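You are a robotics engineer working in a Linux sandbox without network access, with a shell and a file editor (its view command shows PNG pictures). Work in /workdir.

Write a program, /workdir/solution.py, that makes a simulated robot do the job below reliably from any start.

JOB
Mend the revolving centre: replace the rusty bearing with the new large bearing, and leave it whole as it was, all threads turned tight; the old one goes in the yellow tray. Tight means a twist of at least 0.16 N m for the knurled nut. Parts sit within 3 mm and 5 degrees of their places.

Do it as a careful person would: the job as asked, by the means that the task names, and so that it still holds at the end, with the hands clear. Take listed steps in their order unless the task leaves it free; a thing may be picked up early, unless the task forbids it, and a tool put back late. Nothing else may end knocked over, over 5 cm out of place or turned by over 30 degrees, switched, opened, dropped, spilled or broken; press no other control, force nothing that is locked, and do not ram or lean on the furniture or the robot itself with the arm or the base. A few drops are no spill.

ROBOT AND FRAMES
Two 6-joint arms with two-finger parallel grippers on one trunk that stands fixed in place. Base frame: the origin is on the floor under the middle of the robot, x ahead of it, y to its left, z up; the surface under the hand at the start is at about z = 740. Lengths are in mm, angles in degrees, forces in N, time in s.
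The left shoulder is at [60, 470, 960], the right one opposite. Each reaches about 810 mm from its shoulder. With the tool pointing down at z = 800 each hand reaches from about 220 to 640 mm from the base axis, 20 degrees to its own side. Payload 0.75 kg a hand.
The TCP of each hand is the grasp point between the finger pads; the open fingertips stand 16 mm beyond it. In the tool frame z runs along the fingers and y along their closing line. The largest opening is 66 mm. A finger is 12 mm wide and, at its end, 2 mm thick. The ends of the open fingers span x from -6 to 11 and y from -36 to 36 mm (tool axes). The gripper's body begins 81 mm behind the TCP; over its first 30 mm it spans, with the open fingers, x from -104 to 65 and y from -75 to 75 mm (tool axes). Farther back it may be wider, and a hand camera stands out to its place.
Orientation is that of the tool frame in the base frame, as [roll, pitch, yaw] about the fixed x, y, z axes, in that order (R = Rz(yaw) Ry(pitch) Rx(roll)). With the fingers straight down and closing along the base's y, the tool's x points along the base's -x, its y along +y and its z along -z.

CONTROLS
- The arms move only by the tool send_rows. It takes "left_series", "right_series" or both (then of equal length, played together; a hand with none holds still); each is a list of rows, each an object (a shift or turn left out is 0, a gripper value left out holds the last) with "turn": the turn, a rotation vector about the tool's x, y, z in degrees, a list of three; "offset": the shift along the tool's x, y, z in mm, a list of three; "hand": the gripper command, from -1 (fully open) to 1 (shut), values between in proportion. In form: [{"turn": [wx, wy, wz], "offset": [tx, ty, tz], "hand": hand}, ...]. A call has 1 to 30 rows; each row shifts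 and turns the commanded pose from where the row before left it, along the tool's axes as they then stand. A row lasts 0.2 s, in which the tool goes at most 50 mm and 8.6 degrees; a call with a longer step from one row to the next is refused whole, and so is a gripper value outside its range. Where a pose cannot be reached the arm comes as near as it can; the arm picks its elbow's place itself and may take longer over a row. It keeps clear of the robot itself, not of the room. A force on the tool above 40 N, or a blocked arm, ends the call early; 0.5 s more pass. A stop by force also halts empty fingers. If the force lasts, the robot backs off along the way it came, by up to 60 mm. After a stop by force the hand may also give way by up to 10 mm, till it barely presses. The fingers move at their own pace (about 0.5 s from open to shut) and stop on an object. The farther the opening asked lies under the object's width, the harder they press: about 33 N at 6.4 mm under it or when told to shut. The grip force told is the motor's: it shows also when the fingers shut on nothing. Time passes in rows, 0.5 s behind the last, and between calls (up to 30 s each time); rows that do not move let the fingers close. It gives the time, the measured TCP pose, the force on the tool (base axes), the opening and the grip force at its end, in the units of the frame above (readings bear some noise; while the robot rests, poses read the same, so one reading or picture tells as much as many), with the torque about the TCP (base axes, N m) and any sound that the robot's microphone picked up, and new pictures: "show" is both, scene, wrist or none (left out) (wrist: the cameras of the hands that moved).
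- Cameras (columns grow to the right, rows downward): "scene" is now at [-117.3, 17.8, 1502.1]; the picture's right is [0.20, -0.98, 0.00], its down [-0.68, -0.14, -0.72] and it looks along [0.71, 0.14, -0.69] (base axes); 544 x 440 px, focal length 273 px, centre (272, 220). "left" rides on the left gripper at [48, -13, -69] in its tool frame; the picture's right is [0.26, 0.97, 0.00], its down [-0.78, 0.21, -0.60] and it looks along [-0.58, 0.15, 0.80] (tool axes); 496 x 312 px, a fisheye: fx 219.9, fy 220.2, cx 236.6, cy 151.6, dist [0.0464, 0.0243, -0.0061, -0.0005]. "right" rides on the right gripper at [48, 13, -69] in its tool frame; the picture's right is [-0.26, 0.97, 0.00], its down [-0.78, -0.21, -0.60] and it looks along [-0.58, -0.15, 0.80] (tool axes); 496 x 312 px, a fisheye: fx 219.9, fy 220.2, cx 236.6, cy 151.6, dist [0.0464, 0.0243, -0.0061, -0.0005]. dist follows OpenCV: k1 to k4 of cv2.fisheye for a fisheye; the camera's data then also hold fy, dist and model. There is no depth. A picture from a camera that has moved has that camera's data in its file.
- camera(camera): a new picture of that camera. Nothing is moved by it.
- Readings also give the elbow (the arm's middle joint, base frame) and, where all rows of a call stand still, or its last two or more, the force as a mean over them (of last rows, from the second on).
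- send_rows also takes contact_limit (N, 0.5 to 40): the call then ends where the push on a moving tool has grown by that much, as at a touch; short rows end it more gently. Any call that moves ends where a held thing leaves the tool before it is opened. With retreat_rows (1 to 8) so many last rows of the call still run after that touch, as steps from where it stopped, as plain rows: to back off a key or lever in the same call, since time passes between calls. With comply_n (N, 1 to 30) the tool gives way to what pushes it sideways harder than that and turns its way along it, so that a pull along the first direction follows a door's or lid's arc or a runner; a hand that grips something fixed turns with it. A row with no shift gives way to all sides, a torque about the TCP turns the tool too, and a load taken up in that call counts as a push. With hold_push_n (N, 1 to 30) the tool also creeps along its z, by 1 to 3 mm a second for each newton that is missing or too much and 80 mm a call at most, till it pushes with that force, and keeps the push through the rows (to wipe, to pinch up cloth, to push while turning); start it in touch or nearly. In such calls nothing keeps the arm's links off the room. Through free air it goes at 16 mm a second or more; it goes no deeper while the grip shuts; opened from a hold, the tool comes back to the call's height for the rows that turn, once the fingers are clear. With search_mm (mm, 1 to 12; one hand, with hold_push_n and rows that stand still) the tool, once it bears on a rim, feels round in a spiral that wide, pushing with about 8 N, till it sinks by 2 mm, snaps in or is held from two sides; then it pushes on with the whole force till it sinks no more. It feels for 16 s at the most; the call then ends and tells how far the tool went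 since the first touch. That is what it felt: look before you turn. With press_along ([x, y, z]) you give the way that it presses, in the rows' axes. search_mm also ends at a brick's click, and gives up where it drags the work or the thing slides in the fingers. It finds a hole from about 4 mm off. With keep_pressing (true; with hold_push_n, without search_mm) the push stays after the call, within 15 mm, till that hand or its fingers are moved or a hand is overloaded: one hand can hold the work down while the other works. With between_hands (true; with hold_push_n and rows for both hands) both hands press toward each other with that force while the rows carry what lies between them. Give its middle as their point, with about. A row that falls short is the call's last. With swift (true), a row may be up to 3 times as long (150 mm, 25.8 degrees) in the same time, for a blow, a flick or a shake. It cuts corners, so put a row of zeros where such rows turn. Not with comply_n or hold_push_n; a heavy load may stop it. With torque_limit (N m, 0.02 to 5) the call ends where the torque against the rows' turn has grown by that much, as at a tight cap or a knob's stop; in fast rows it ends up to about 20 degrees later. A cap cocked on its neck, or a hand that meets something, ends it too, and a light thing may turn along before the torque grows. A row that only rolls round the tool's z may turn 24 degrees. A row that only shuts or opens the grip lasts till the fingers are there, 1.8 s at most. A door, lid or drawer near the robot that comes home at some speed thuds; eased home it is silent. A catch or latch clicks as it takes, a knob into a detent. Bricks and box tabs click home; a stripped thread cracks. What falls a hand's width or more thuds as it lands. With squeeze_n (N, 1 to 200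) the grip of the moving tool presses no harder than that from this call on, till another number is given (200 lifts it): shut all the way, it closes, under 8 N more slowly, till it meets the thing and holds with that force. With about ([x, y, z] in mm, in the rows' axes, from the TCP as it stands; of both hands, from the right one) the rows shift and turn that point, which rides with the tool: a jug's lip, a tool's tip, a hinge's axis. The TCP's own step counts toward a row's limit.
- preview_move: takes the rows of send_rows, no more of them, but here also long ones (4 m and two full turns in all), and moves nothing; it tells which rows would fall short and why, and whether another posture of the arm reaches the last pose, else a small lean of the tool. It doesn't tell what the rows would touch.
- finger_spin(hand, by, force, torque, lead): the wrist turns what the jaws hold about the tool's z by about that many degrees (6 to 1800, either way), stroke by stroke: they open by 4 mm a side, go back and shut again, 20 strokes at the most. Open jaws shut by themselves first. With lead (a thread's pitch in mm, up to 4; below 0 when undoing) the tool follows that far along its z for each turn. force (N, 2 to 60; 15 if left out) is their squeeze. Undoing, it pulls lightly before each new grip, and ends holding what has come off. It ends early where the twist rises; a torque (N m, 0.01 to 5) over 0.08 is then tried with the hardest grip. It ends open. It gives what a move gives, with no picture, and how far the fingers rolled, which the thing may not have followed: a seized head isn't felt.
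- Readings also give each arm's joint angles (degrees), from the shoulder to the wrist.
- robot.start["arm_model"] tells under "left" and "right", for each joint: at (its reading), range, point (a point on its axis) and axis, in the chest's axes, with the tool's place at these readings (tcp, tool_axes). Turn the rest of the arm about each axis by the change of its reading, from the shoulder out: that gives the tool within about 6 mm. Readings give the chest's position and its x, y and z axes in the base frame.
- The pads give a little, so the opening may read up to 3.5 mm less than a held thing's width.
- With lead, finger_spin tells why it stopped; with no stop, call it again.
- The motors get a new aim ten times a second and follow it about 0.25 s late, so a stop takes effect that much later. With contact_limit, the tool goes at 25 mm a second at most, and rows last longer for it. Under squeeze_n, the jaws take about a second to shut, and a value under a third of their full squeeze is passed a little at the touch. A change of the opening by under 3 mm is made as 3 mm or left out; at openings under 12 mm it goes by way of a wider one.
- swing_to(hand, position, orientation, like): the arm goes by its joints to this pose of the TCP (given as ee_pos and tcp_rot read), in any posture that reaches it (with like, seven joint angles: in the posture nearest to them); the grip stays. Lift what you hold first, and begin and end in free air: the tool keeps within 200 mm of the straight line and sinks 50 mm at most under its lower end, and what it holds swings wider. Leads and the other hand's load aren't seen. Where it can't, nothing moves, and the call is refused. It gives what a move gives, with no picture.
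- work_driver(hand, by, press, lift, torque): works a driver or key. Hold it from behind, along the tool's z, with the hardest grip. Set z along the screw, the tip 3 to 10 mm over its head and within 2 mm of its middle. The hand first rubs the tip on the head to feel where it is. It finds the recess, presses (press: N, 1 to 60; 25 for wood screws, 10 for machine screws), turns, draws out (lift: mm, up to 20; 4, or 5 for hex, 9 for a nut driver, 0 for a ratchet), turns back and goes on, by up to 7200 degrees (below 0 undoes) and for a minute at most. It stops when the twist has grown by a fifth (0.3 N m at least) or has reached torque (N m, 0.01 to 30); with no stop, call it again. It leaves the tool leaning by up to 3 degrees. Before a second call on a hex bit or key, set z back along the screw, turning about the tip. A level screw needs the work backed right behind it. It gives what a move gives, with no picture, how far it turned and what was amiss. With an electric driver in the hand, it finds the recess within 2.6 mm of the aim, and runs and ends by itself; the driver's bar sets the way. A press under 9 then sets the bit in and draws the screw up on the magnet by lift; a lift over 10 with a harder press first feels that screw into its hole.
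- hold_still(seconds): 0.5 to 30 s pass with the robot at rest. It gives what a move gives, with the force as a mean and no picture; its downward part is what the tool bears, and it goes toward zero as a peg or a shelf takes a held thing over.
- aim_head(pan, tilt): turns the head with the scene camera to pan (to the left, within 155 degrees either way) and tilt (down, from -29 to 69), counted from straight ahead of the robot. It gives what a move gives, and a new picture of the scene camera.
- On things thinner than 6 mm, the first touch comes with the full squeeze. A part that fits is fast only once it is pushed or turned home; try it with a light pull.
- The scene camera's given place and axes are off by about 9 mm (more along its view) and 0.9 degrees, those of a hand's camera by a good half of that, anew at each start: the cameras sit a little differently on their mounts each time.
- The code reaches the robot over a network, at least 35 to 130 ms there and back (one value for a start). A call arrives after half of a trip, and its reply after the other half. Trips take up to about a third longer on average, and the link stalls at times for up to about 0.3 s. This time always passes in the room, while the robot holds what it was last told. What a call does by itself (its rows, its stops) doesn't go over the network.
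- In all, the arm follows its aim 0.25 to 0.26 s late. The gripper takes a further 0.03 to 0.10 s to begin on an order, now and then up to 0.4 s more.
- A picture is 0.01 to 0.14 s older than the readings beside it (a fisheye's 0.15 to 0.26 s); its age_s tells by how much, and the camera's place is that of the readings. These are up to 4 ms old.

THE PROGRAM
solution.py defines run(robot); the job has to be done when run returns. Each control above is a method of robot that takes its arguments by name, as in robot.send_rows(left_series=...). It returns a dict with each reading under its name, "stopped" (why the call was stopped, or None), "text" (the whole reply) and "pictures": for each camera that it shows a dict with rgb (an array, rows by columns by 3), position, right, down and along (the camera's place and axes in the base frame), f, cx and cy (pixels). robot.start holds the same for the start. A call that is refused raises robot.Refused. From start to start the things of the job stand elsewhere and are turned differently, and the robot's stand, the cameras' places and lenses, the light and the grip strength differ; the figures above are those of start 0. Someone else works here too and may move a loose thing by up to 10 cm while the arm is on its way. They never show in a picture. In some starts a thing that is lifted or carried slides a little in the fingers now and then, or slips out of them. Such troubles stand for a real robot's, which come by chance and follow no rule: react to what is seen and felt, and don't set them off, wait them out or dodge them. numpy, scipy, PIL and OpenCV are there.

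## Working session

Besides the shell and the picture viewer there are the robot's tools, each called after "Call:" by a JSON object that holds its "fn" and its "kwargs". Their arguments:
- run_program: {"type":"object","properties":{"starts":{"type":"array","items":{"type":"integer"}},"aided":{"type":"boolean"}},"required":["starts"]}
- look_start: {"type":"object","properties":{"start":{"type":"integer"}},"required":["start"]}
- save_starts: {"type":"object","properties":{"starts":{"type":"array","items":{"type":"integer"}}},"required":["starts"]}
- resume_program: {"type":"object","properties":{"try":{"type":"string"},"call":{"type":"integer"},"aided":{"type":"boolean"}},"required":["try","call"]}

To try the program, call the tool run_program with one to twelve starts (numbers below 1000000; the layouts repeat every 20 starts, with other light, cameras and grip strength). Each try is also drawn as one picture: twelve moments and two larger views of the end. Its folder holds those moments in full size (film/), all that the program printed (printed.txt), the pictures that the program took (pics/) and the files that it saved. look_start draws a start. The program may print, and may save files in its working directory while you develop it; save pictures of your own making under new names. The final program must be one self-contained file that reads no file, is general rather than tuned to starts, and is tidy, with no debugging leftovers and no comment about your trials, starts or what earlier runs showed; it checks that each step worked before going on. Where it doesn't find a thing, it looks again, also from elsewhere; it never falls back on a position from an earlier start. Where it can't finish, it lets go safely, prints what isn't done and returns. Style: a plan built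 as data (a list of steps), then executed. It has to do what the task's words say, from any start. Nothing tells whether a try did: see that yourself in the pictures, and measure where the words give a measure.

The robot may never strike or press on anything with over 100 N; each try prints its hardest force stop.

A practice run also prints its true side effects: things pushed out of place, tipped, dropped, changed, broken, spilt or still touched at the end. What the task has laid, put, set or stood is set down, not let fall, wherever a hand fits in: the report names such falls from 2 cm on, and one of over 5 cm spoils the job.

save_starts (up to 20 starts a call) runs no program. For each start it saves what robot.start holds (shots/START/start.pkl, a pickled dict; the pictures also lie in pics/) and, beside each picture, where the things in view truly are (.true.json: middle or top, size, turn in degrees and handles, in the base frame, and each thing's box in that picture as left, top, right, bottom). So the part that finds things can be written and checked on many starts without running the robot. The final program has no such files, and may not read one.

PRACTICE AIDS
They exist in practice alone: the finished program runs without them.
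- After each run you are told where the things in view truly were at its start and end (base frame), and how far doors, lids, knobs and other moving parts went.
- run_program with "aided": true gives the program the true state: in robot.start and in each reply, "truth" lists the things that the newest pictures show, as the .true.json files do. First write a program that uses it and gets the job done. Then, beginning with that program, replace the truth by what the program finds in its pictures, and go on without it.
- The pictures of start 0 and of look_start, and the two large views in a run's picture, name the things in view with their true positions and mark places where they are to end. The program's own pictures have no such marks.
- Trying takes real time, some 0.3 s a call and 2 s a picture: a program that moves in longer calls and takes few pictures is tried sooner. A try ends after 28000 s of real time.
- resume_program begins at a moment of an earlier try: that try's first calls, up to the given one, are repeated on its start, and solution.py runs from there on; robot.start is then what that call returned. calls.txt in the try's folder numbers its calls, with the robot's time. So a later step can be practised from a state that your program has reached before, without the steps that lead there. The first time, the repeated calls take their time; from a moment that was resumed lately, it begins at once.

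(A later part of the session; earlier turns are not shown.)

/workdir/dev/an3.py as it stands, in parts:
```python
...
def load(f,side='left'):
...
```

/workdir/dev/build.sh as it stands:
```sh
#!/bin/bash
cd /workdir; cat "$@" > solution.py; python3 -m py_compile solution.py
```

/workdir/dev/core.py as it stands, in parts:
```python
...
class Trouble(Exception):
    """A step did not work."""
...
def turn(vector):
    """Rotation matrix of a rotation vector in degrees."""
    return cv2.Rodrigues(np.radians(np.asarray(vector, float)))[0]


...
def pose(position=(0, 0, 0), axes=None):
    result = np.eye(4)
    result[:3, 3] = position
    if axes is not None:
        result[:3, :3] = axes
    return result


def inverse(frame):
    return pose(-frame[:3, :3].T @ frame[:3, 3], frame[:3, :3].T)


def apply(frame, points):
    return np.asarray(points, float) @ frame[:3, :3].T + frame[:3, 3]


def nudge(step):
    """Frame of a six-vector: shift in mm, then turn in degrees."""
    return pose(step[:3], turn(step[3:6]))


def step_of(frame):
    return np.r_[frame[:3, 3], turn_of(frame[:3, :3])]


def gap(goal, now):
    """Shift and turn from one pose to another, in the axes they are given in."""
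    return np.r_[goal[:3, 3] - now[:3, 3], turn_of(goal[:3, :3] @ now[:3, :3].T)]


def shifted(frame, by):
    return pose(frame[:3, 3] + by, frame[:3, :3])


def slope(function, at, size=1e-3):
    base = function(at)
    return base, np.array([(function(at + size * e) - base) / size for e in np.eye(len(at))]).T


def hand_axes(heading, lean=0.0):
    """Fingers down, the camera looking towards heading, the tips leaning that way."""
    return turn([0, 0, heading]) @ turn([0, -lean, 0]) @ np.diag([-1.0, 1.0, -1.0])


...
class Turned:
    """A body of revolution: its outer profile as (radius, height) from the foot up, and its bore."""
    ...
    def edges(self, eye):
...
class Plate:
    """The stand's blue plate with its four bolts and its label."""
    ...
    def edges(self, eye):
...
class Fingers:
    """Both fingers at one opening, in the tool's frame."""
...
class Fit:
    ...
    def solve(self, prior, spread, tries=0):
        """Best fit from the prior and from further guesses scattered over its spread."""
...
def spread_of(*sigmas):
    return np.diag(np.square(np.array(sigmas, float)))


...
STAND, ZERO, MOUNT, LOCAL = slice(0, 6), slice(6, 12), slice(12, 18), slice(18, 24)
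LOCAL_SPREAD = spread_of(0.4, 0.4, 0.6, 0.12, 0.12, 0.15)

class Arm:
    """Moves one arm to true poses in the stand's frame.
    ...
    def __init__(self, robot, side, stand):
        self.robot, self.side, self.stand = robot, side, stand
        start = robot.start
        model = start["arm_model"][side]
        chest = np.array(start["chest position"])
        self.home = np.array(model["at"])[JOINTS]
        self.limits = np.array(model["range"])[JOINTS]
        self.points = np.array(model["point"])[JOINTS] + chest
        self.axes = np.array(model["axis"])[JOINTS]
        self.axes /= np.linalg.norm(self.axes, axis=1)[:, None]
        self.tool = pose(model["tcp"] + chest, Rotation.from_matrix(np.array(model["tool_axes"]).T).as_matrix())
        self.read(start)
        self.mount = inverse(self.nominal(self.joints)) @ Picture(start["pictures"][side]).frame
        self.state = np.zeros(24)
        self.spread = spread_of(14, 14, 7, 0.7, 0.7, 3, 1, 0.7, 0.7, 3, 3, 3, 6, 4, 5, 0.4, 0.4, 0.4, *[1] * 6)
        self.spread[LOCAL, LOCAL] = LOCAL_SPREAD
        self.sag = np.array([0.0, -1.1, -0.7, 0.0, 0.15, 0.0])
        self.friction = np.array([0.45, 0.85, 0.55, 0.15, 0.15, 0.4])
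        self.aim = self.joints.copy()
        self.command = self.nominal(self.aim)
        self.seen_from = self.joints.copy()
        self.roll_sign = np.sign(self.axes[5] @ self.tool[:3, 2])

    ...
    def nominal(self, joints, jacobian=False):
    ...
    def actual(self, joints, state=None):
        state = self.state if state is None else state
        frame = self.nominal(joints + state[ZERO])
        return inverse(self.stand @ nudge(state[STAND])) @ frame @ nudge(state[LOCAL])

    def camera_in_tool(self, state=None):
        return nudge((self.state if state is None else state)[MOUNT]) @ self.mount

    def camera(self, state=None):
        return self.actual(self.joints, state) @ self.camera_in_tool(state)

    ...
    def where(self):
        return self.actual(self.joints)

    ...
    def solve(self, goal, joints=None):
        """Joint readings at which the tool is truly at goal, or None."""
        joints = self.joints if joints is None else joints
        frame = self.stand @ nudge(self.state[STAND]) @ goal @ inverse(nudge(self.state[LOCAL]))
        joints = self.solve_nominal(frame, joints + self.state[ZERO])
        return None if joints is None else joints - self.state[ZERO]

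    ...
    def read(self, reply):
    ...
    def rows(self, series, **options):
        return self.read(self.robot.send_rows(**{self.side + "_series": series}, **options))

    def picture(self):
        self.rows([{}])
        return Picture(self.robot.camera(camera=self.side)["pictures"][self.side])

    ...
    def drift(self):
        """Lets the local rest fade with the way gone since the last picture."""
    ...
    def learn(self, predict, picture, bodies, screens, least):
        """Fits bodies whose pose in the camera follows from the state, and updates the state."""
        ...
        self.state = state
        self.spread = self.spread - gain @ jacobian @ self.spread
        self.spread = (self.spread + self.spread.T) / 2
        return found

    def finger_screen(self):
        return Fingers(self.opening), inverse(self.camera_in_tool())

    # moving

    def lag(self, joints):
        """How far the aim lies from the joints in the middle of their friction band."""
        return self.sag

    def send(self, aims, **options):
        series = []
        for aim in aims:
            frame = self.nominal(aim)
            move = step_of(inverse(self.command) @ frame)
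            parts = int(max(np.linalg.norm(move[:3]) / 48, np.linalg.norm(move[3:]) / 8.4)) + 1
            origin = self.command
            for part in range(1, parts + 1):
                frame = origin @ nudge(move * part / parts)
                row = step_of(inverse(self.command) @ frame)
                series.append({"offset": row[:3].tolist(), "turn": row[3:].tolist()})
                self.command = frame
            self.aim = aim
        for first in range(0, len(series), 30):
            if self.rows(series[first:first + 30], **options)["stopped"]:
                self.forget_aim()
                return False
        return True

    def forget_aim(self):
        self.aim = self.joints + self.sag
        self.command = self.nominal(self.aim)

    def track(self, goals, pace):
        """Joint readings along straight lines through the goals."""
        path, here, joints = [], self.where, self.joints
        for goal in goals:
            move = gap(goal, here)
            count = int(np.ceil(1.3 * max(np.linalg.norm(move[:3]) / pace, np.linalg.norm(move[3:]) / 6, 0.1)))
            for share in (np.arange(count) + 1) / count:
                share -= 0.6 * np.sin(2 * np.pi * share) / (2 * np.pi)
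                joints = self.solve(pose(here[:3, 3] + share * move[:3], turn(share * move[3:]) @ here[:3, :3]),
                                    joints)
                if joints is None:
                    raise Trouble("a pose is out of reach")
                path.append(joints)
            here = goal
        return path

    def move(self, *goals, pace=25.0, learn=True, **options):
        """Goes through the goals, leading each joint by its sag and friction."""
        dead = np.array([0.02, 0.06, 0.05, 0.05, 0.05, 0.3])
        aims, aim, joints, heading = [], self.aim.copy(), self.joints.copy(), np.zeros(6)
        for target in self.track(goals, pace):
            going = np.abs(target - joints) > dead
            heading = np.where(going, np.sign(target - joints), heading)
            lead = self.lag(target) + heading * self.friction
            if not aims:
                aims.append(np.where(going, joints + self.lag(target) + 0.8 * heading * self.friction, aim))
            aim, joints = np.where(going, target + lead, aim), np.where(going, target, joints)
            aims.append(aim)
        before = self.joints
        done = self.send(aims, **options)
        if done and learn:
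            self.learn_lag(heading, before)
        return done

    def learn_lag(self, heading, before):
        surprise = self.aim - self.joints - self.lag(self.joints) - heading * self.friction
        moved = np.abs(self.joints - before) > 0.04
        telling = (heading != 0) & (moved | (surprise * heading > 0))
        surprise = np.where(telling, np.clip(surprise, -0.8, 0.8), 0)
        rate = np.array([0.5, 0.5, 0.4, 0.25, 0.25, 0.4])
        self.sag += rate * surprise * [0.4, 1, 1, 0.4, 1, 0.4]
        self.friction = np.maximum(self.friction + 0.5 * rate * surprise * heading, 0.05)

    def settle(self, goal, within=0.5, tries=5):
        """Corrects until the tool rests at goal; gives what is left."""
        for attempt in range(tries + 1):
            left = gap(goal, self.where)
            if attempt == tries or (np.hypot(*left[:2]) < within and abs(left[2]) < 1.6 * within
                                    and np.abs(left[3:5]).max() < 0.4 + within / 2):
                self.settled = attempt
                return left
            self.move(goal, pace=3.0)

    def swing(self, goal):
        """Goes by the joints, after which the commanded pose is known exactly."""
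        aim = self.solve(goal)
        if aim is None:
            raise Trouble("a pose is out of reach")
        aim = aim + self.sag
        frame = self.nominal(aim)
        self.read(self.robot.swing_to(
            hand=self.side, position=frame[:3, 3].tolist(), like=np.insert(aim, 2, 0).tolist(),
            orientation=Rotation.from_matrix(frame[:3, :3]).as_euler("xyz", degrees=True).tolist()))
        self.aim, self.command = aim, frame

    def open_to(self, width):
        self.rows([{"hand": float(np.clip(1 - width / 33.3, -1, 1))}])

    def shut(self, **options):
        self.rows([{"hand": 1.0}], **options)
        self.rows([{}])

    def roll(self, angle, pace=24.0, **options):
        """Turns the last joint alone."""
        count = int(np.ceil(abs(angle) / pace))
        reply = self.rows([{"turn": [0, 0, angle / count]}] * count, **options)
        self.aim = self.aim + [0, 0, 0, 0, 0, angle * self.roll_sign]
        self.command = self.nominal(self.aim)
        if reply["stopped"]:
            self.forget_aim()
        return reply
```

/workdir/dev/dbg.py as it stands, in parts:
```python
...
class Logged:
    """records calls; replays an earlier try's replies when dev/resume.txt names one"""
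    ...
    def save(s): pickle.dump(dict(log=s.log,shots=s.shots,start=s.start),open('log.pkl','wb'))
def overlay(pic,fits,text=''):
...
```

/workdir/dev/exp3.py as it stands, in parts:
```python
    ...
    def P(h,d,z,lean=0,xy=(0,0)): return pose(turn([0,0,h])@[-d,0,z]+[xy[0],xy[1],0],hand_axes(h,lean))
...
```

```bash
cd /workdir; cat > dev/an4.py <<'E'
import sys;sys.path.insert(0,'dev')
from an3 import *
o,A=load('runs/007_start1/log.pkl')
p=o[0]['q']
for x in o:
    fr,J=A.nominal(x['q'],True);t=np.degrees(J[:3].T)@x['F']/1000
    if 70<x['n']<93 or 100<x['n']<123 or 133<x['n']<152: print(x['n'],x['rows'],'dq',(x['q']-p)[[0,1,2,4]],'e',x['e'][[0,1,2,4]],'F',x['F'],'tau',t[:3],'op',x['op'])
    p=x['q']
E
python3 dev/an4.py
```

```text
71 5 dq [ 0.    0.01 -0.11  0.18] e [-0.3  -2.53 -1.49  0.61] F [  1.4  -2.5 -11.8] tau [0.57 6.15 2.89] op 26.8
72 1 dq [ 0.    0.03 -0.01 -0.02] e [-0.03 -1.46 -0.48 -0.03] F [ 0.8  0.1 -2.8] tau [-0.31  1.46  0.7 ] op 26.8
73 1 dq [-0.01 -0.03  0.03 -0.05] e [-0.02 -1.43 -0.51  0.01] F [ 0.66 -0.12 -0.66] tau [-0.17  0.31  0.04] op 37.8
74 10 dq [-0.02 -0.01 -0.02 -0.12] e [ 0.02 -1.4  -0.54  0.16] F [ 3.  -1.7 -0.1] tau [-0.3  -0.18 -0.88] op 37.8
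75 2 dq [ 0.18 -0.88  1.21 -0.6 ] e [ 0.25 -1.67 -0.66  0.18] F [ 3.1 -1.7 -0.8] tau [-0.33  0.2  -0.7 ] op 37.8
76 3 dq [-0.15  0.5  -0.6   0.09] e [-0.27 -0.33 -1.46  0.28] F [-5.   3.4 -0.4] tau [0.25 0.62 1.74] op 37.8
77 1 dq [-0.03  0.17 -0.32  0.29] e [-0.25 -0.5  -1.14 -0.01] F [-5.19  3.34  0.31] tau [0.34 0.25 1.55] op 26.8
78 1 dq [-0.03  0.    0.    0.  ] e [-0.22 -0.5  -1.14 -0.01] F [-5.51  3.91  0.1 ] tau [0.21 0.4  1.78] op 26.8
79 10 dq [ 0.16  0.15 -0.26  0.21] e [-0.41 -0.68 -0.83 -0.26] F [-4.7  2.   1.2] tau [ 0.75 -0.31  0.95] op 26.8
80 5 dq [-0.1  -0.03 -0.74  0.77] e [-0.31 -2.03 -1.1   0.12] F [-0.6  0.2 -2.8] tau [0.12 1.54 1.02] op 26.8
81 8 dq [-0.05 -0.71 -3.19  4.2 ] e [-0.27 -2.26 -0.98 -0.1 ] F [-0.2  0.  -3. ] tau [0.07 1.62 0.97] op 26.8
82 30 dq [-2.33 -4.7   5.59 -1.49] e [-0.13 -2.17 -0.02  0.01] F [ 4.3 -3.5  0.1] tau [ 0.13 -0.2  -1.4 ] op 26.8
83 14 dq [-10.43   3.84  26.96 -30.63] e [ 0.2  -0.5  -0.2   0.04] F [0.1 0.2 0.7] tau [-0.1  -0.33 -0.17] op 26.8
84 1 dq [ 0.01  0.04  0.01 -0.07] e [ 0.19 -0.54 -0.22  0.11] F [ 0.04 -0.05  0.39] tau [ 0.01 -0.19 -0.12] op 26.8
86 10 dq [-0.02  1.67  0.27 -2.19] e [-0.38  0.18 -0.46 -0.11] F [-2.8  1.2 11.7] tau [ 0.06 -4.88 -1.56] op 26.8
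87 1 dq [-0.19  0.06  0.04 -0.22] e [-0.18  0.12 -0.51  0.12] F [-1.51  0.69  9.18] tau [ 0.01 -3.98 -1.51] op 40.9
88 6 dq [-0.   -3.9  -0.26  4.02] e [ 0.34 -1.84 -1.26  0.54] F [ 0.2  0.6 -2.1] tau [-0.3   1.    0.55] op 40.9
89 1 dq [ 0.   -0.02 -0.04  0.08] e [ 0.34 -1.83 -1.22  0.46] F [ 0.03  0.22 -2.17] tau [-0.1   1.03  0.57] op 40.9
91 9 dq [  0.02 -12.84  -8.36  21.51] e [ 0.32 -1.68 -1.48  0.58] F [ 0.8 -0.1 -1.8] tau [-0.12  0.82  0.32] op 40.9
92 1 dq [-0.   -0.05 -0.04  0.09] e [ 0.33 -1.63 -1.44  0.49] F [-0.33  0.42 -1.77] tau [-0.11  0.84  0.67] op 66.0
101 5 dq [ -0.15  13.2  -19.11   5.99] e [-0.23  0.01 -1.92  0.77] F [-5.5  3.7 -0.8] tau [0.3  0.72 1.9 ] op 40.9
102 1 dq [-0.01  0.06 -0.14  0.03] e [-0.22 -0.06 -1.78  0.74] F [-4.67  3.73 -1.05] tau [0.01 0.82 1.81] op 40.9
104 11 dq [ 0.1   2.87  4.72 -6.87] e [ 0.31 -0.48 -0.52  0.26] F [-1.1  0.6  1. ] tau [ 0.12 -0.42  0.06] op 40.9
105 4 dq [ 0.06 -0.08 -1.42  0.98] e [ 0.25 -2.08 -0.76 -0.17] F [-0.8  0.2 -0.7] tau [0.19 0.44 0.42] op 40.9
106 3 dq [-0.08 -0.32  1.08 -0.91] e [-0.26 -2.01 -0.26  0.19] F [ 4.4 -3.  -0.4] tau [-0.22 -0.25 -1.39] op 40.9
107 1 dq [-0.08 -0.07  0.1  -0.02] e [-0.18 -1.94 -0.35  0.21] F [ 3.77 -3.33  0.07] tau [ 0.13 -0.48 -1.45] op 25.7
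108 1 dq [-0.   -0.01 -0.    0.  ] e [-0.18 -1.93 -0.35  0.21] F [ 3.21 -2.94 -0.05] tau [ 0.15 -0.35 -1.22] op 25.7
109 1 dq [ 0.   -0.01  0.01  0.01] e [-0.18 -1.92 -0.36  0.2 ] F [ 3.5  -2.85  0.13] tau [ 0.02 -0.47 -1.32] op 25.7
111 15 dq [ 0.06 -2.6  -5.58  8.21] e [ 0.33 -1.84 -1.11  0.06] F [-0.2  0.3 -1.3] tau [-0.06  0.71  0.49] op 25.7
112 1 dq [ 0.01 -0.04 -0.11  0.11] e [ 0.32 -1.8  -1.   -0.05] F [-0.72  1.06 -1.79] tau [-0.2   1.    0.85] op 25.7
114 18 dq [ -9.2   -8.94  46.51 -37.51] e [ 0.3  -0.34 -0.44  0.24] F [ 1.1 -0.8  1.7] tau [ 0.06 -0.94 -0.94] op 25.7
115 1 dq [ 0.01  0.07 -0.    0.01] e [ 0.29 -0.41 -0.43  0.23] F [ 0.88 -0.32  1.05] tau [-0.06 -0.6  -0.62] op 25.7
117 10 dq [ 0.12  2.08  0.07 -2.41] e [ 0.17  0.24 -0.5  -0.09] F [-2.7  2.3 10. ] tau [-0.28 -3.49 -0.69] op 25.7
118 1 dq [ 0.03  0.56 -0.02 -0.29] e [ 0.14 -0.33 -0.49  0.21] F [-0.53  0.72  2.95] tau [-0.15 -1.06 -0.28] op 39.6
119 7 dq [-0.02 -4.92 -0.83  5.11] e [-0.41 -1.62 -1.09  0.36] F [-0.2 -1.1 -2. ] tau [0.44 0.78 0.33] op 39.6
120 1 dq [-0.01 -0.04 -0.02 -0.1 ] e [-0.4  -1.58 -1.07  0.46] F [ 1.15 -0.51 -1.96] tau [-0.05  0.62 -0.04] op 39.6
122 8 dq [ -0.11 -12.98  -8.41  22.38] e [-0.42 -1.63 -0.88 -0.22] F [ 0.  -0.3 -1.6] tau [0.11 0.66 0.42] op 39.6
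135 19 dq [ -0.27   5.36   6.84 -12.14] e [-0.21 -0.35 -0.51  0.29] F [ 0.  -0.5  1.2] tau [ 0.21 -0.68 -0.44] op 65.8
136 2 dq [ 0.05 -0.07  0.07  0.67] e [ 0.39 -1.83 -0.58 -0.06] F [-0.7  0.4 -0.9] tau [0.07 0.58 0.51] op 65.8
137 3 dq [ 0.14 -0.02 -0.4  -0.8 ] e [ 0.29 -1.93 -1.48  0.39] F [-0.9  0.6 -1.7] tau [0.05 1.05 0.83] op 65.8
138 1 dq [ 0.03 -0.05 -0.07 -0.2 ] e [ 0.26 -1.89 -1.41  0.59] F [ 0.65 -0.38 -0.23] tau [-0.06  0.03 -0.16] op 53.5
139 1 dq [ 0.01 -0.02 -0.    0.01] e [ 0.24 -1.87 -1.41  0.58] F [ 0.87 -0.4  -0.24] tau [-0.13  0.01 -0.22] op 53.5
140 1 dq [0. 0. 0. 0.] e [ 0.24 -1.87 -1.41  0.58] F [ 0.8   0.32 -0.08] tau [-0.41 -0.01 -0.11] op 53.5
142 23 dq [-0.16 -4.91 -6.17 12.42] e [-0.25 -2.38 -2.28  0.87] F [-0.3 -0.4 -7.1] tau [0.27 3.8  2.17] op 53.5
143 1 dq [ 0.02 -0.   -0.33  0.18] e [-0.26 -2.37 -1.94  0.68] F [ 0.01 -0.1  -6.17] tau [0.04 3.3  1.88] op 53.5
145 21 dq [ -4.82 -16.99  60.5  -43.7 ] e [ 0.26 -0.62 -0.28  0.07] F [ 0.9 -0.4 -2.4] tau [-0.06  0.66  0.03] op 53.5
146 1 dq [ 0.    0.09  0.02 -0.18] e [ 0.26 -0.72 -0.29  0.25] F [ 0.62  0.17 -2.58] tau [-0.17  0.82  0.3 ] op 53.5
148 9 dq [ 0.02  2.05  0.31 -2.42] e [-0.35  0.21 -0.38 -0.72] F [-6.3  0.7 14.5] tau [ 1.02 -3.96 -0.07] op 53.5
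149 1 dq [-0.07  0.44 -0.02 -1.  ] e [-0.28 -0.22 -0.36  0.28] F [-1.59  0.3   5.26] tau [ 0.22 -1.55 -0.27] op 65.3
150 7 dq [-0.01 -5.77 -1.12  6.29] e [-0.28 -1.43 -0.87  0.11] F [-1.4  0.  -1.8] tau [0.28 0.83 0.88] op 65.3
151 1 dq [ 0.    0.   -0.05  0.03] e [-0.29 -1.43 -0.82  0.08] F [-0.64  0.23 -1.77] tau [0.06 0.73 0.66] op 65.3
```

```bash
cd /workdir
python3 - <<'E'
import pickle,json,glob,cv2,numpy as np
ims=[]
for s in (0,2,5,9,11,12,13,16,18):
    st=pickle.load(open(f'shots/{s}/start.pkl','rb'));p=st['pictures']['scene']
    # rectify to the table plane
    xs=np.arange(900,150,-2.);ys=np.arange(560,-560,-2.)
    X,Y=np.meshgrid(xs,ys,indexing='ij');P=np.stack([X,Y,X*0+740],-1)-p['position']
    z=P@np.array(p['along']);u=P@np.array(p['right'])/z*p['f']+p['cx'];v=P@np.array(p['down'])/z*p['f']+p['cy']
    im=cv2.remap(p['rgb'],u.astype('f'),v.astype('f'),cv2.INTER_CUBIC);cv2.putText(im,str(s),(5,20),0,.7,(255,255,0),2);ims.append(im)
cv2.imwrite('pics/m.png',np.vstack([np.hstack(ims[i:i+3]) for i in (0,3,6)])[:,:,::-1])
for s in range(20):
    T={}
    for f in glob.glob(f'shots/{s}/pics/*.true.json'):
        j=json.load(open(f));j=j['things'] if isinstance(j,dict) else j
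        for t in j: T[t['name']]=t
    L=T.get('leaflet');st=pickle.load(open(f'shots/{s}/start.pkl','rb'))
    print(s,L and (L['centre'][:2],L['yaw']),list(T) if s==0 else len(T),st['chest position'],st['head pan, tilt'])
E
```

```text
0 ([713.0, 226.0], -96.0) ['large bearing', 'cone head', 'flanged collar', 'knurled nut', 'scrap tray', 'yellow tray', 'leaflet'] [0.2, -0.0, 960.1] [11.3, 43.7]
1 None 6 [-0.1, 0.1, 960.1] [-0.7, 45.1]
2 None 5 [-0.1, -0.0, 960.0] [-7.0, 53.0]
3 ([704.0, 113.0], -106.0) 7 [-0.2, 0.0, 960.0] [-2.2, 57.8]
4 None 6 [-0.1, 0.1, 959.9] [4.8, 53.4]
5 None 5 [-0.0, -0.0, 960.1] [10.3, 49.7]
6 None 5 [0.0, 0.0, 959.9] [13.6, 59.5]
7 ([675.0, 174.0], -81.0) 7 [0.1, -0.0, 959.9] [1.2, 48.9]
8 None 6 [-0.1, -0.0, 960.1] [-5.4, 43.4]
9 None 6 [0.1, 0.1, 960.1] [-11.4, 48.0]
10 ([643.0, 29.0], -89.0) 7 [-0.1, -0.1, 960.0] [14.9, 46.5]
11 ([645.0, 128.0], -94.0) 7 [-0.0, -0.0, 959.9] [-13.5, 40.0]
12 None 6 [0.1, 0.0, 960.1] [12.6, 51.8]
13 None 5 [-0.2, -0.1, 960.0] [-7.6, 46.1]
14 ([682.0, 63.0], -85.0) 7 [0.0, 0.0, 960.0] [7.0, 44.9]
15 ([721.0, 230.0], -96.0) 7 [-0.1, -0.1, 959.9] [-7.1, 50.0]
16 None 6 [0.0, -0.1, 959.8] [-3.3, 45.8]
17 None 5 [0.0, 0.0, 959.9] [-5.9, 60.9]
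18 None 6 [0.1, -0.0, 960.2] [7.4, 43.9]
19 None 5 [0.2, 0.0, 960.2] [-15.6, 46.9]
```

View /workdir/pics/m.png

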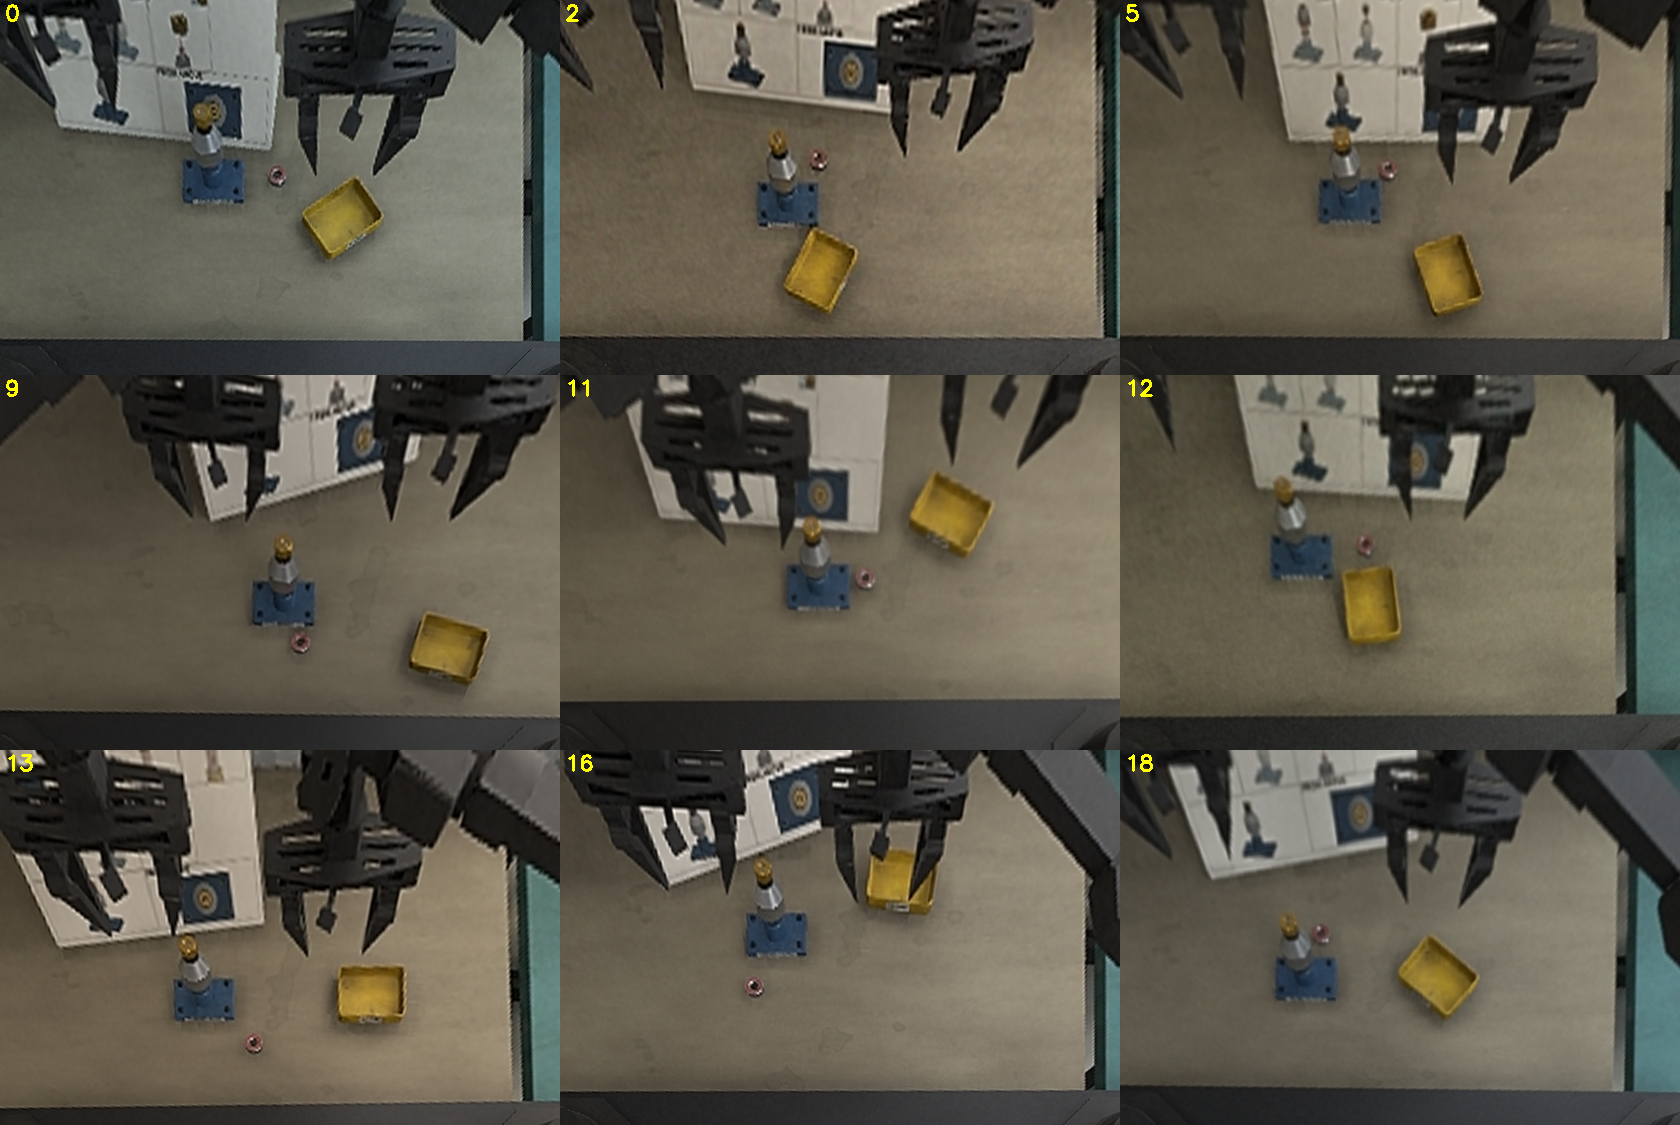

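```bash
cd /workdir; cp dev/core.py dev/core_v1.py; python3 - <<'E'
s=open('dev/core.py').read()
a=s.index("    # moving\n");
s=s[:a]+'''    # moving

    def lead(self, joints, heading):
        """How far the aim has to lie from the joints while they turn the given ways (0: at ease)."""
        edge = np.select([heading > 0, heading < 0], self.edges, self.edges.mean(0))
        if not self.load:
            return edge
        lever = np.degrees(self.nominal(joints, True)[1][2]) / 1000
        return edge + self.load * lever / STIFFNESS

    def send(self, aims, **options):
        series = []
        for aim in aims:
            move = step_of(inverse(self.command) @ self.nominal(aim))
            parts = int(max(np.linalg.norm(move[:3]) / 48, np.linalg.norm(move[3:]) / 8.4)) + 1
            origin = self.command
            for part in range(1, parts + 1):
                frame = origin @ nudge(move * part / parts)
                row = step_of(inverse(self.command) @ frame)
                series.append({"offset": row[:3].tolist(), "turn": row[3:].tolist()})
                self.command = frame
            self.aim = aim
        for first in range(0, len(series), 30):
            if self.rows(series[first:first + 30], **options)["stopped"]:
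                self.forget_aim()
                return False
        return True

    def forget_aim(self):
        self.aim = self.joints + self.lead(self.joints, np.zeros(6))
        self.command = self.nominal(self.aim)

    def track(self, goals, pace):
        """Joint readings along straight lines through the goals."""
        path, here, joints = [], self.where, self.joints
        for goal in goals:
            move = gap(goal, here)
            count = int(np.ceil(1.3 * max(np.linalg.norm(move[:3]) / pace, np.linalg.norm(move[3:]) / 6, 0.1)))
            for share in (np.arange(count) + 1) / count:
                share -= 0.6 * np.sin(2 * np.pi * share) / (2 * np.pi)
                joints = self.solve(pose(here[:3, 3] + share * move[:3], turn(share * move[3:]) @ here[:3, :3]),
                                    joints)
                if joints is None:
                    raise Trouble("a pose is out of reach")
                path.append(joints)
            here = goal
        return path

    def follow(self, path, learn=True, **options):
        """Goes along joint readings, leading each joint by its sag and friction."""
        aims, aim, joints, heading = [], self.aim.copy(), self.joints.copy(), np.zeros(6)
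        for target in path:
            going = np.abs(target - joints) > DEAD
            heading = np.where(going, np.sign(target - joints), heading)
            if not aims:
                first = np.where(np.abs(path[min(2, len(path) - 1)] - joints) > DEAD,
                                 np.sign(path[min(2, len(path) - 1)] - joints), heading)
                taut = joints + 0.8 * self.lead(joints, first) + 0.2 * self.lead(joints, 0 * first)
                aim = np.where((taut - aim) * first > 0, taut, aim)
                aims.append(aim)
            aim = np.where(going, target + self.lead(target, heading), aim)
            joints = np.where(going, target, joints)
            aims.append(aim)
        before = self.joints
        done = self.send(aims, **options)
        if done and learn:
            self.learn_lead(heading, before)
        return done

    def move(self, *goals, pace=25.0, learn=True, **options):
        return self.follow(self.track(goals, pace), learn, **options)

    def learn_lead(self, heading, before):
        surprise = self.aim - self.joints - self.lead(self.joints, heading)
        moved = np.abs(self.joints - before) > 0.04
        telling = (heading != 0) & (moved | (surprise * heading > 0))
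        surprise = np.where(telling, np.clip(surprise, -0.6, 0.6), 0) * [0.5, 0.6, 0.6, 0.3, 0.4, 0.4]
        self.edges += surprise * np.where(heading == [[1], [-1]], 1.0, 0.0)
        self.edges[0] = np.maximum(self.edges[0], self.edges[1] + 0.1)

    def wrist_step(self, shift, point):
        """Change of the two wrist joints that shifts a point of the tool sideways."""
        _, jacobian = slope(lambda joints: apply(self.actual(joints), point)[:2], self.joints)
        change = np.zeros(6)
        change[3:5] = np.linalg.solve(jacobian[:, 3:5], shift)
        return change

    def trim(self, goal, point=(0, 0, 0), within=0.35, tries=3):
        """Brings a point of the tool sideways to where goal has it, by the wrist's finer joints."""
        for _ in range(tries):
            left = (apply(goal, point) - apply(self.where, point))[:2]
            if np.linalg.norm(left) < within:
                break
            change = self.wrist_step(left, point)
            if np.abs(change).max() > 1.0:
                self.move(goal, pace=2.0)
            else:
                self.follow([self.joints + change])
                self.rows([{}])
        return apply(goal, point) - apply(self.where, point)

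    def ease(self):
        """Takes the push or pull off the tool."""
        self.send([self.joints + self.lead(self.joints, np.zeros(6))])

    def swing(self, goal):
        """Goes by the joints, after which the commanded pose is known exactly."""
        aim = self.solve(goal)
        if aim is None:
            raise Trouble("a pose is out of reach")
        aim = aim + self.lead(aim, np.zeros(6))
        frame = self.nominal(aim)
        self.read(self.robot.swing_to(
            hand=self.side, position=frame[:3, 3].tolist(), like=np.insert(aim, 2, 0).tolist(),
            orientation=Rotation.from_matrix(frame[:3, :3]).as_euler("xyz", degrees=True).tolist()))
        self.aim, self.command = aim, frame

    def roll(self, angle, pace=24.0, **options):
        """Turns the last joint alone, clockwise as seen from behind the tool."""
        count = int(np.ceil(abs(angle) / pace))
        reply = self.rows([{"turn": [0, 0, angle / count]}] * count, **options)
        self.aim = self.aim + [0, 0, 0, 0, 0, angle * self.roll_sign]
        self.command = self.nominal(self.aim)
        if reply["stopped"]:
            self.forget_aim()
        return reply

    def open_to(self, width):
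        self.rows([{"hand": float(np.clip(1 - width / 33.3, -1, 1))}])

    def shut(self, **options):
        self.rows([{"hand": 1.0}], **options)
        self.rows([{}])
'''
s=s.replace('''        self.sag = np.array([0.0, -1.1, -0.7, 0.0, 0.15, 0.0])
        self.friction = np.array([0.45, 0.85, 0.55, 0.15, 0.15, 0.4])
''','''        self.edges = np.array([[0.35, -0.4, -0.35, 0.12, 0.3, 0.4], [-0.35, -1.8, -1.2, -0.12, 0.0, -0.4]])
        self.load = 0.0
''')
s=s.replace("LOCAL_SPREAD = spread_of(0.4","STIFFNESS = np.array([7.0, 5.6, 3.7, 3.0, 3.0, 1.0])\nDEAD = np.array([0.02, 0.06, 0.05, 0.04, 0.04, 0.3])\nLOCAL_SPREAD = spread_of(0.4")
open('dev/core.py','w').write(s)
E
cat > dev/exp4.py <<'E'

POST=Turned([(20,11),(20,46),(12,46),(12,68)],outlined=False)
CONE=Turned([(27.1,0),(27.1,25.8),(14.3,48)],rings=[(27.1,0),(27.1,25.8)])
COLLAR=Turned([(13.6,0),(13.6,10)],rings=[(13.6,0)])
NUT=Turned([(13.85,0),(13.85,14)],bore=5.3,rings=[(13.85,.5),(13.85,14),(5.3,14)])
GHOST=Turned([(19,46),(19,102),(8,102),(6,138)],outlined=False)
#          seat  height width tip  lift
PARTS={'knurled nut':(123.5,14,28,1.5),'flanged collar':(101.5,22,27,13.5),'cone head':(65,48,54,10),'small bearing':(93,9,32,1.5),
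       'brass spacer':(78,15,23,2.5),'rusty bearing':(68,10,35,1.5),'large bearing':(68,10,35,1.5)}
def run(robot):
    robot=Logged(robot)
    try: main(robot)
    finally: robot.save()
def main(robot):
    C=np.array(robot.truth['knurled nut']['centre'])
    stand=pose([C[0],C[1],740])
    A=Arm(robot,'left',stand);B=Arm(robot,'right',stand)
    B.swing(pose([250-C[0],-350-C[1],300],hand_axes(30)))
    hd=np.degrees(np.arctan2(C[1]-470,C[0]-60))
    bodies=[(Plate(),pose()),(POST,pose()),(CONE,pose([0,0,65])),(COLLAR,pose([0,0,113])),(NUT,pose([0,0,124]))]
    def tr(n):
        t=robot.truth.get(n)
        return None if t is None else (np.array(t['centre'])-[C[0],C[1],740],t['tilt'])
    def look(tag,fingers=False,learn=True,held=None):
        p=A.picture();A.drift();fits=[]
        if fingers:
            A.learn(lambda s:inverse(A.camera_in_tool(s)),p,[(Fingers(A.opening),pose())],(),.5);fits.append(A.last_fit)
        w=A.where
        if learn:
            sc=[A.finger_screen()]
            if held:
                _,h,wd,tip=PARTS[held];sc.append((Turned([(wd/2+2,0),(wd/2+2,h)]),inverse(A.camera_in_tool())@pose([0,0,16+tip],np.diag([-1.,1,-1]))))
            f=A.learn(lambda s:inverse(A.camera(s)),p,bodies,sc,.45);fits.append(A.last_fit)
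            print(robot.n,tag,'jump',gap(A.where,w)[:3],'%.2f'%f.share)
        robot.shots.append(dict(tag=tag,n=robot.n,cam=A.camera(),tool=A.where,opening=A.opening,truth=dict(robot.truth)))
        cv2.imwrite('v%02d.jpg'%len(robot.shots),overlay(p,fits,tag)[:,:,::-1])
    def P(h,d,z,lean=0,xy=(0,0)): return pose(turn([0,0,h])@[-d,0,z]+[xy[0],xy[1],0],hand_axes(h,lean))
    A.swing(P(hd,60,220));look('a',True)
    A.open_to(45)
    A.move(P(hd+45,40,190));look('b',True)
    A.move(P(hd-30,40,190));look('c',True)
    A.move(P(hd-120,0,170));look('d')
    h0=hd-120
    z=141.5
    def arrive(goal,over=12):
        A.move(shifted(goal,[0,0,over]),pace=10);e0=gap(shifted(goal,[0,0,over]),A.where)[:3]
        A.move(goal,pace=4);A.rows([{}]);e1=gap(goal,A.where)[:3];n=robot.n;e2=A.trim(goal,(0,0,12))
        print('  arrive',e0,e1,e2,robot.n-n,'tilt %.2f'%np.linalg.norm(gap(goal,A.where)[3:5]))
    arrive(P(h0,0,z))
    for i in range(16):
        if i: A.trim(P(h0,0,z),within=.7)
        A.shut()
        A.roll(-240)
        if i>=7:
            w1=A.where[:3,3]
            A.move(shifted(A.where,[0,0,5]),pace=2,learn=False);w2=A.where[:3,3]
            if w2[2]-w1[2]>3: break
        A.ease()
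        A.open_to(38)
        A.roll(240)
        z+=1.0
    print('nut off',i,A.where[:3,3],tr('knurled nut'))
    A.move(shifted(A.where,[0,0,25]),pace=5)
    spots={}
    def park(name,xy):
        z=PARTS[name][3]+16;spots[name]=xy
        A.move(P(hd,0,190),P(hd,0,190,xy=xy),P(hd,0,z+15,xy=xy));look(name+' held',learn=False)
        A.move(P(hd,0,z-3,xy=xy),pace=3,learn=False);print('down',name,A.where[:3,3],z,A.force);A.ease();A.load=0
        A.open_to(min(66,A.opening+14));A.move(P(hd,0,z+40,xy=xy),pace=8);look(name+' parked',learn=False);print(tr(name))
        A.move(P(hd,0,190,xy=xy))
    def take(name):
        seat,h,width,tip=PARTS[name]
        A.open_to(min(66,width+14))
        A.move(P(hd,0,185));look(name+' over')
        arrive(P(hd,0,seat+tip+16));look(name+' around')
        A.shut();A.load=4.3*(name=='cone head')
        A.move(P(hd,0,150+tip+16),pace=6,learn=False);look(name+' lifted',held=name);print(A.opening,A.where[:3,3],A.force,tr(name))
    park('knurled nut',(0,130));del bodies[-1]
    take('flanged collar');del bodies[-1]
    park('flanged collar',(-65,130))
    take('cone head');bodies[-1]=(GHOST,pose())
    park('cone head',(-140,140))
    take('small bearing');park('small bearing',(0,210))
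    take('brass spacer');park('brass spacer',(-65,210))
    take('rusty bearing');park('rusty bearing',(-140,230))
    A.move(P(hd,60,190));look('v0');A.move(P(hd,70,170,15));look('v1');A.move(P(hd-25,90,120,40));look('v2');A.move(P(hd+15,70,150,30));look('v3');A.move(P(hd,60,190,0))
    print('DISASSEMBLED',robot.n,A.edges)
E
dev/build.sh dev/core.py dev/dbg.py dev/exp4.py
```

```text
(no output)
```

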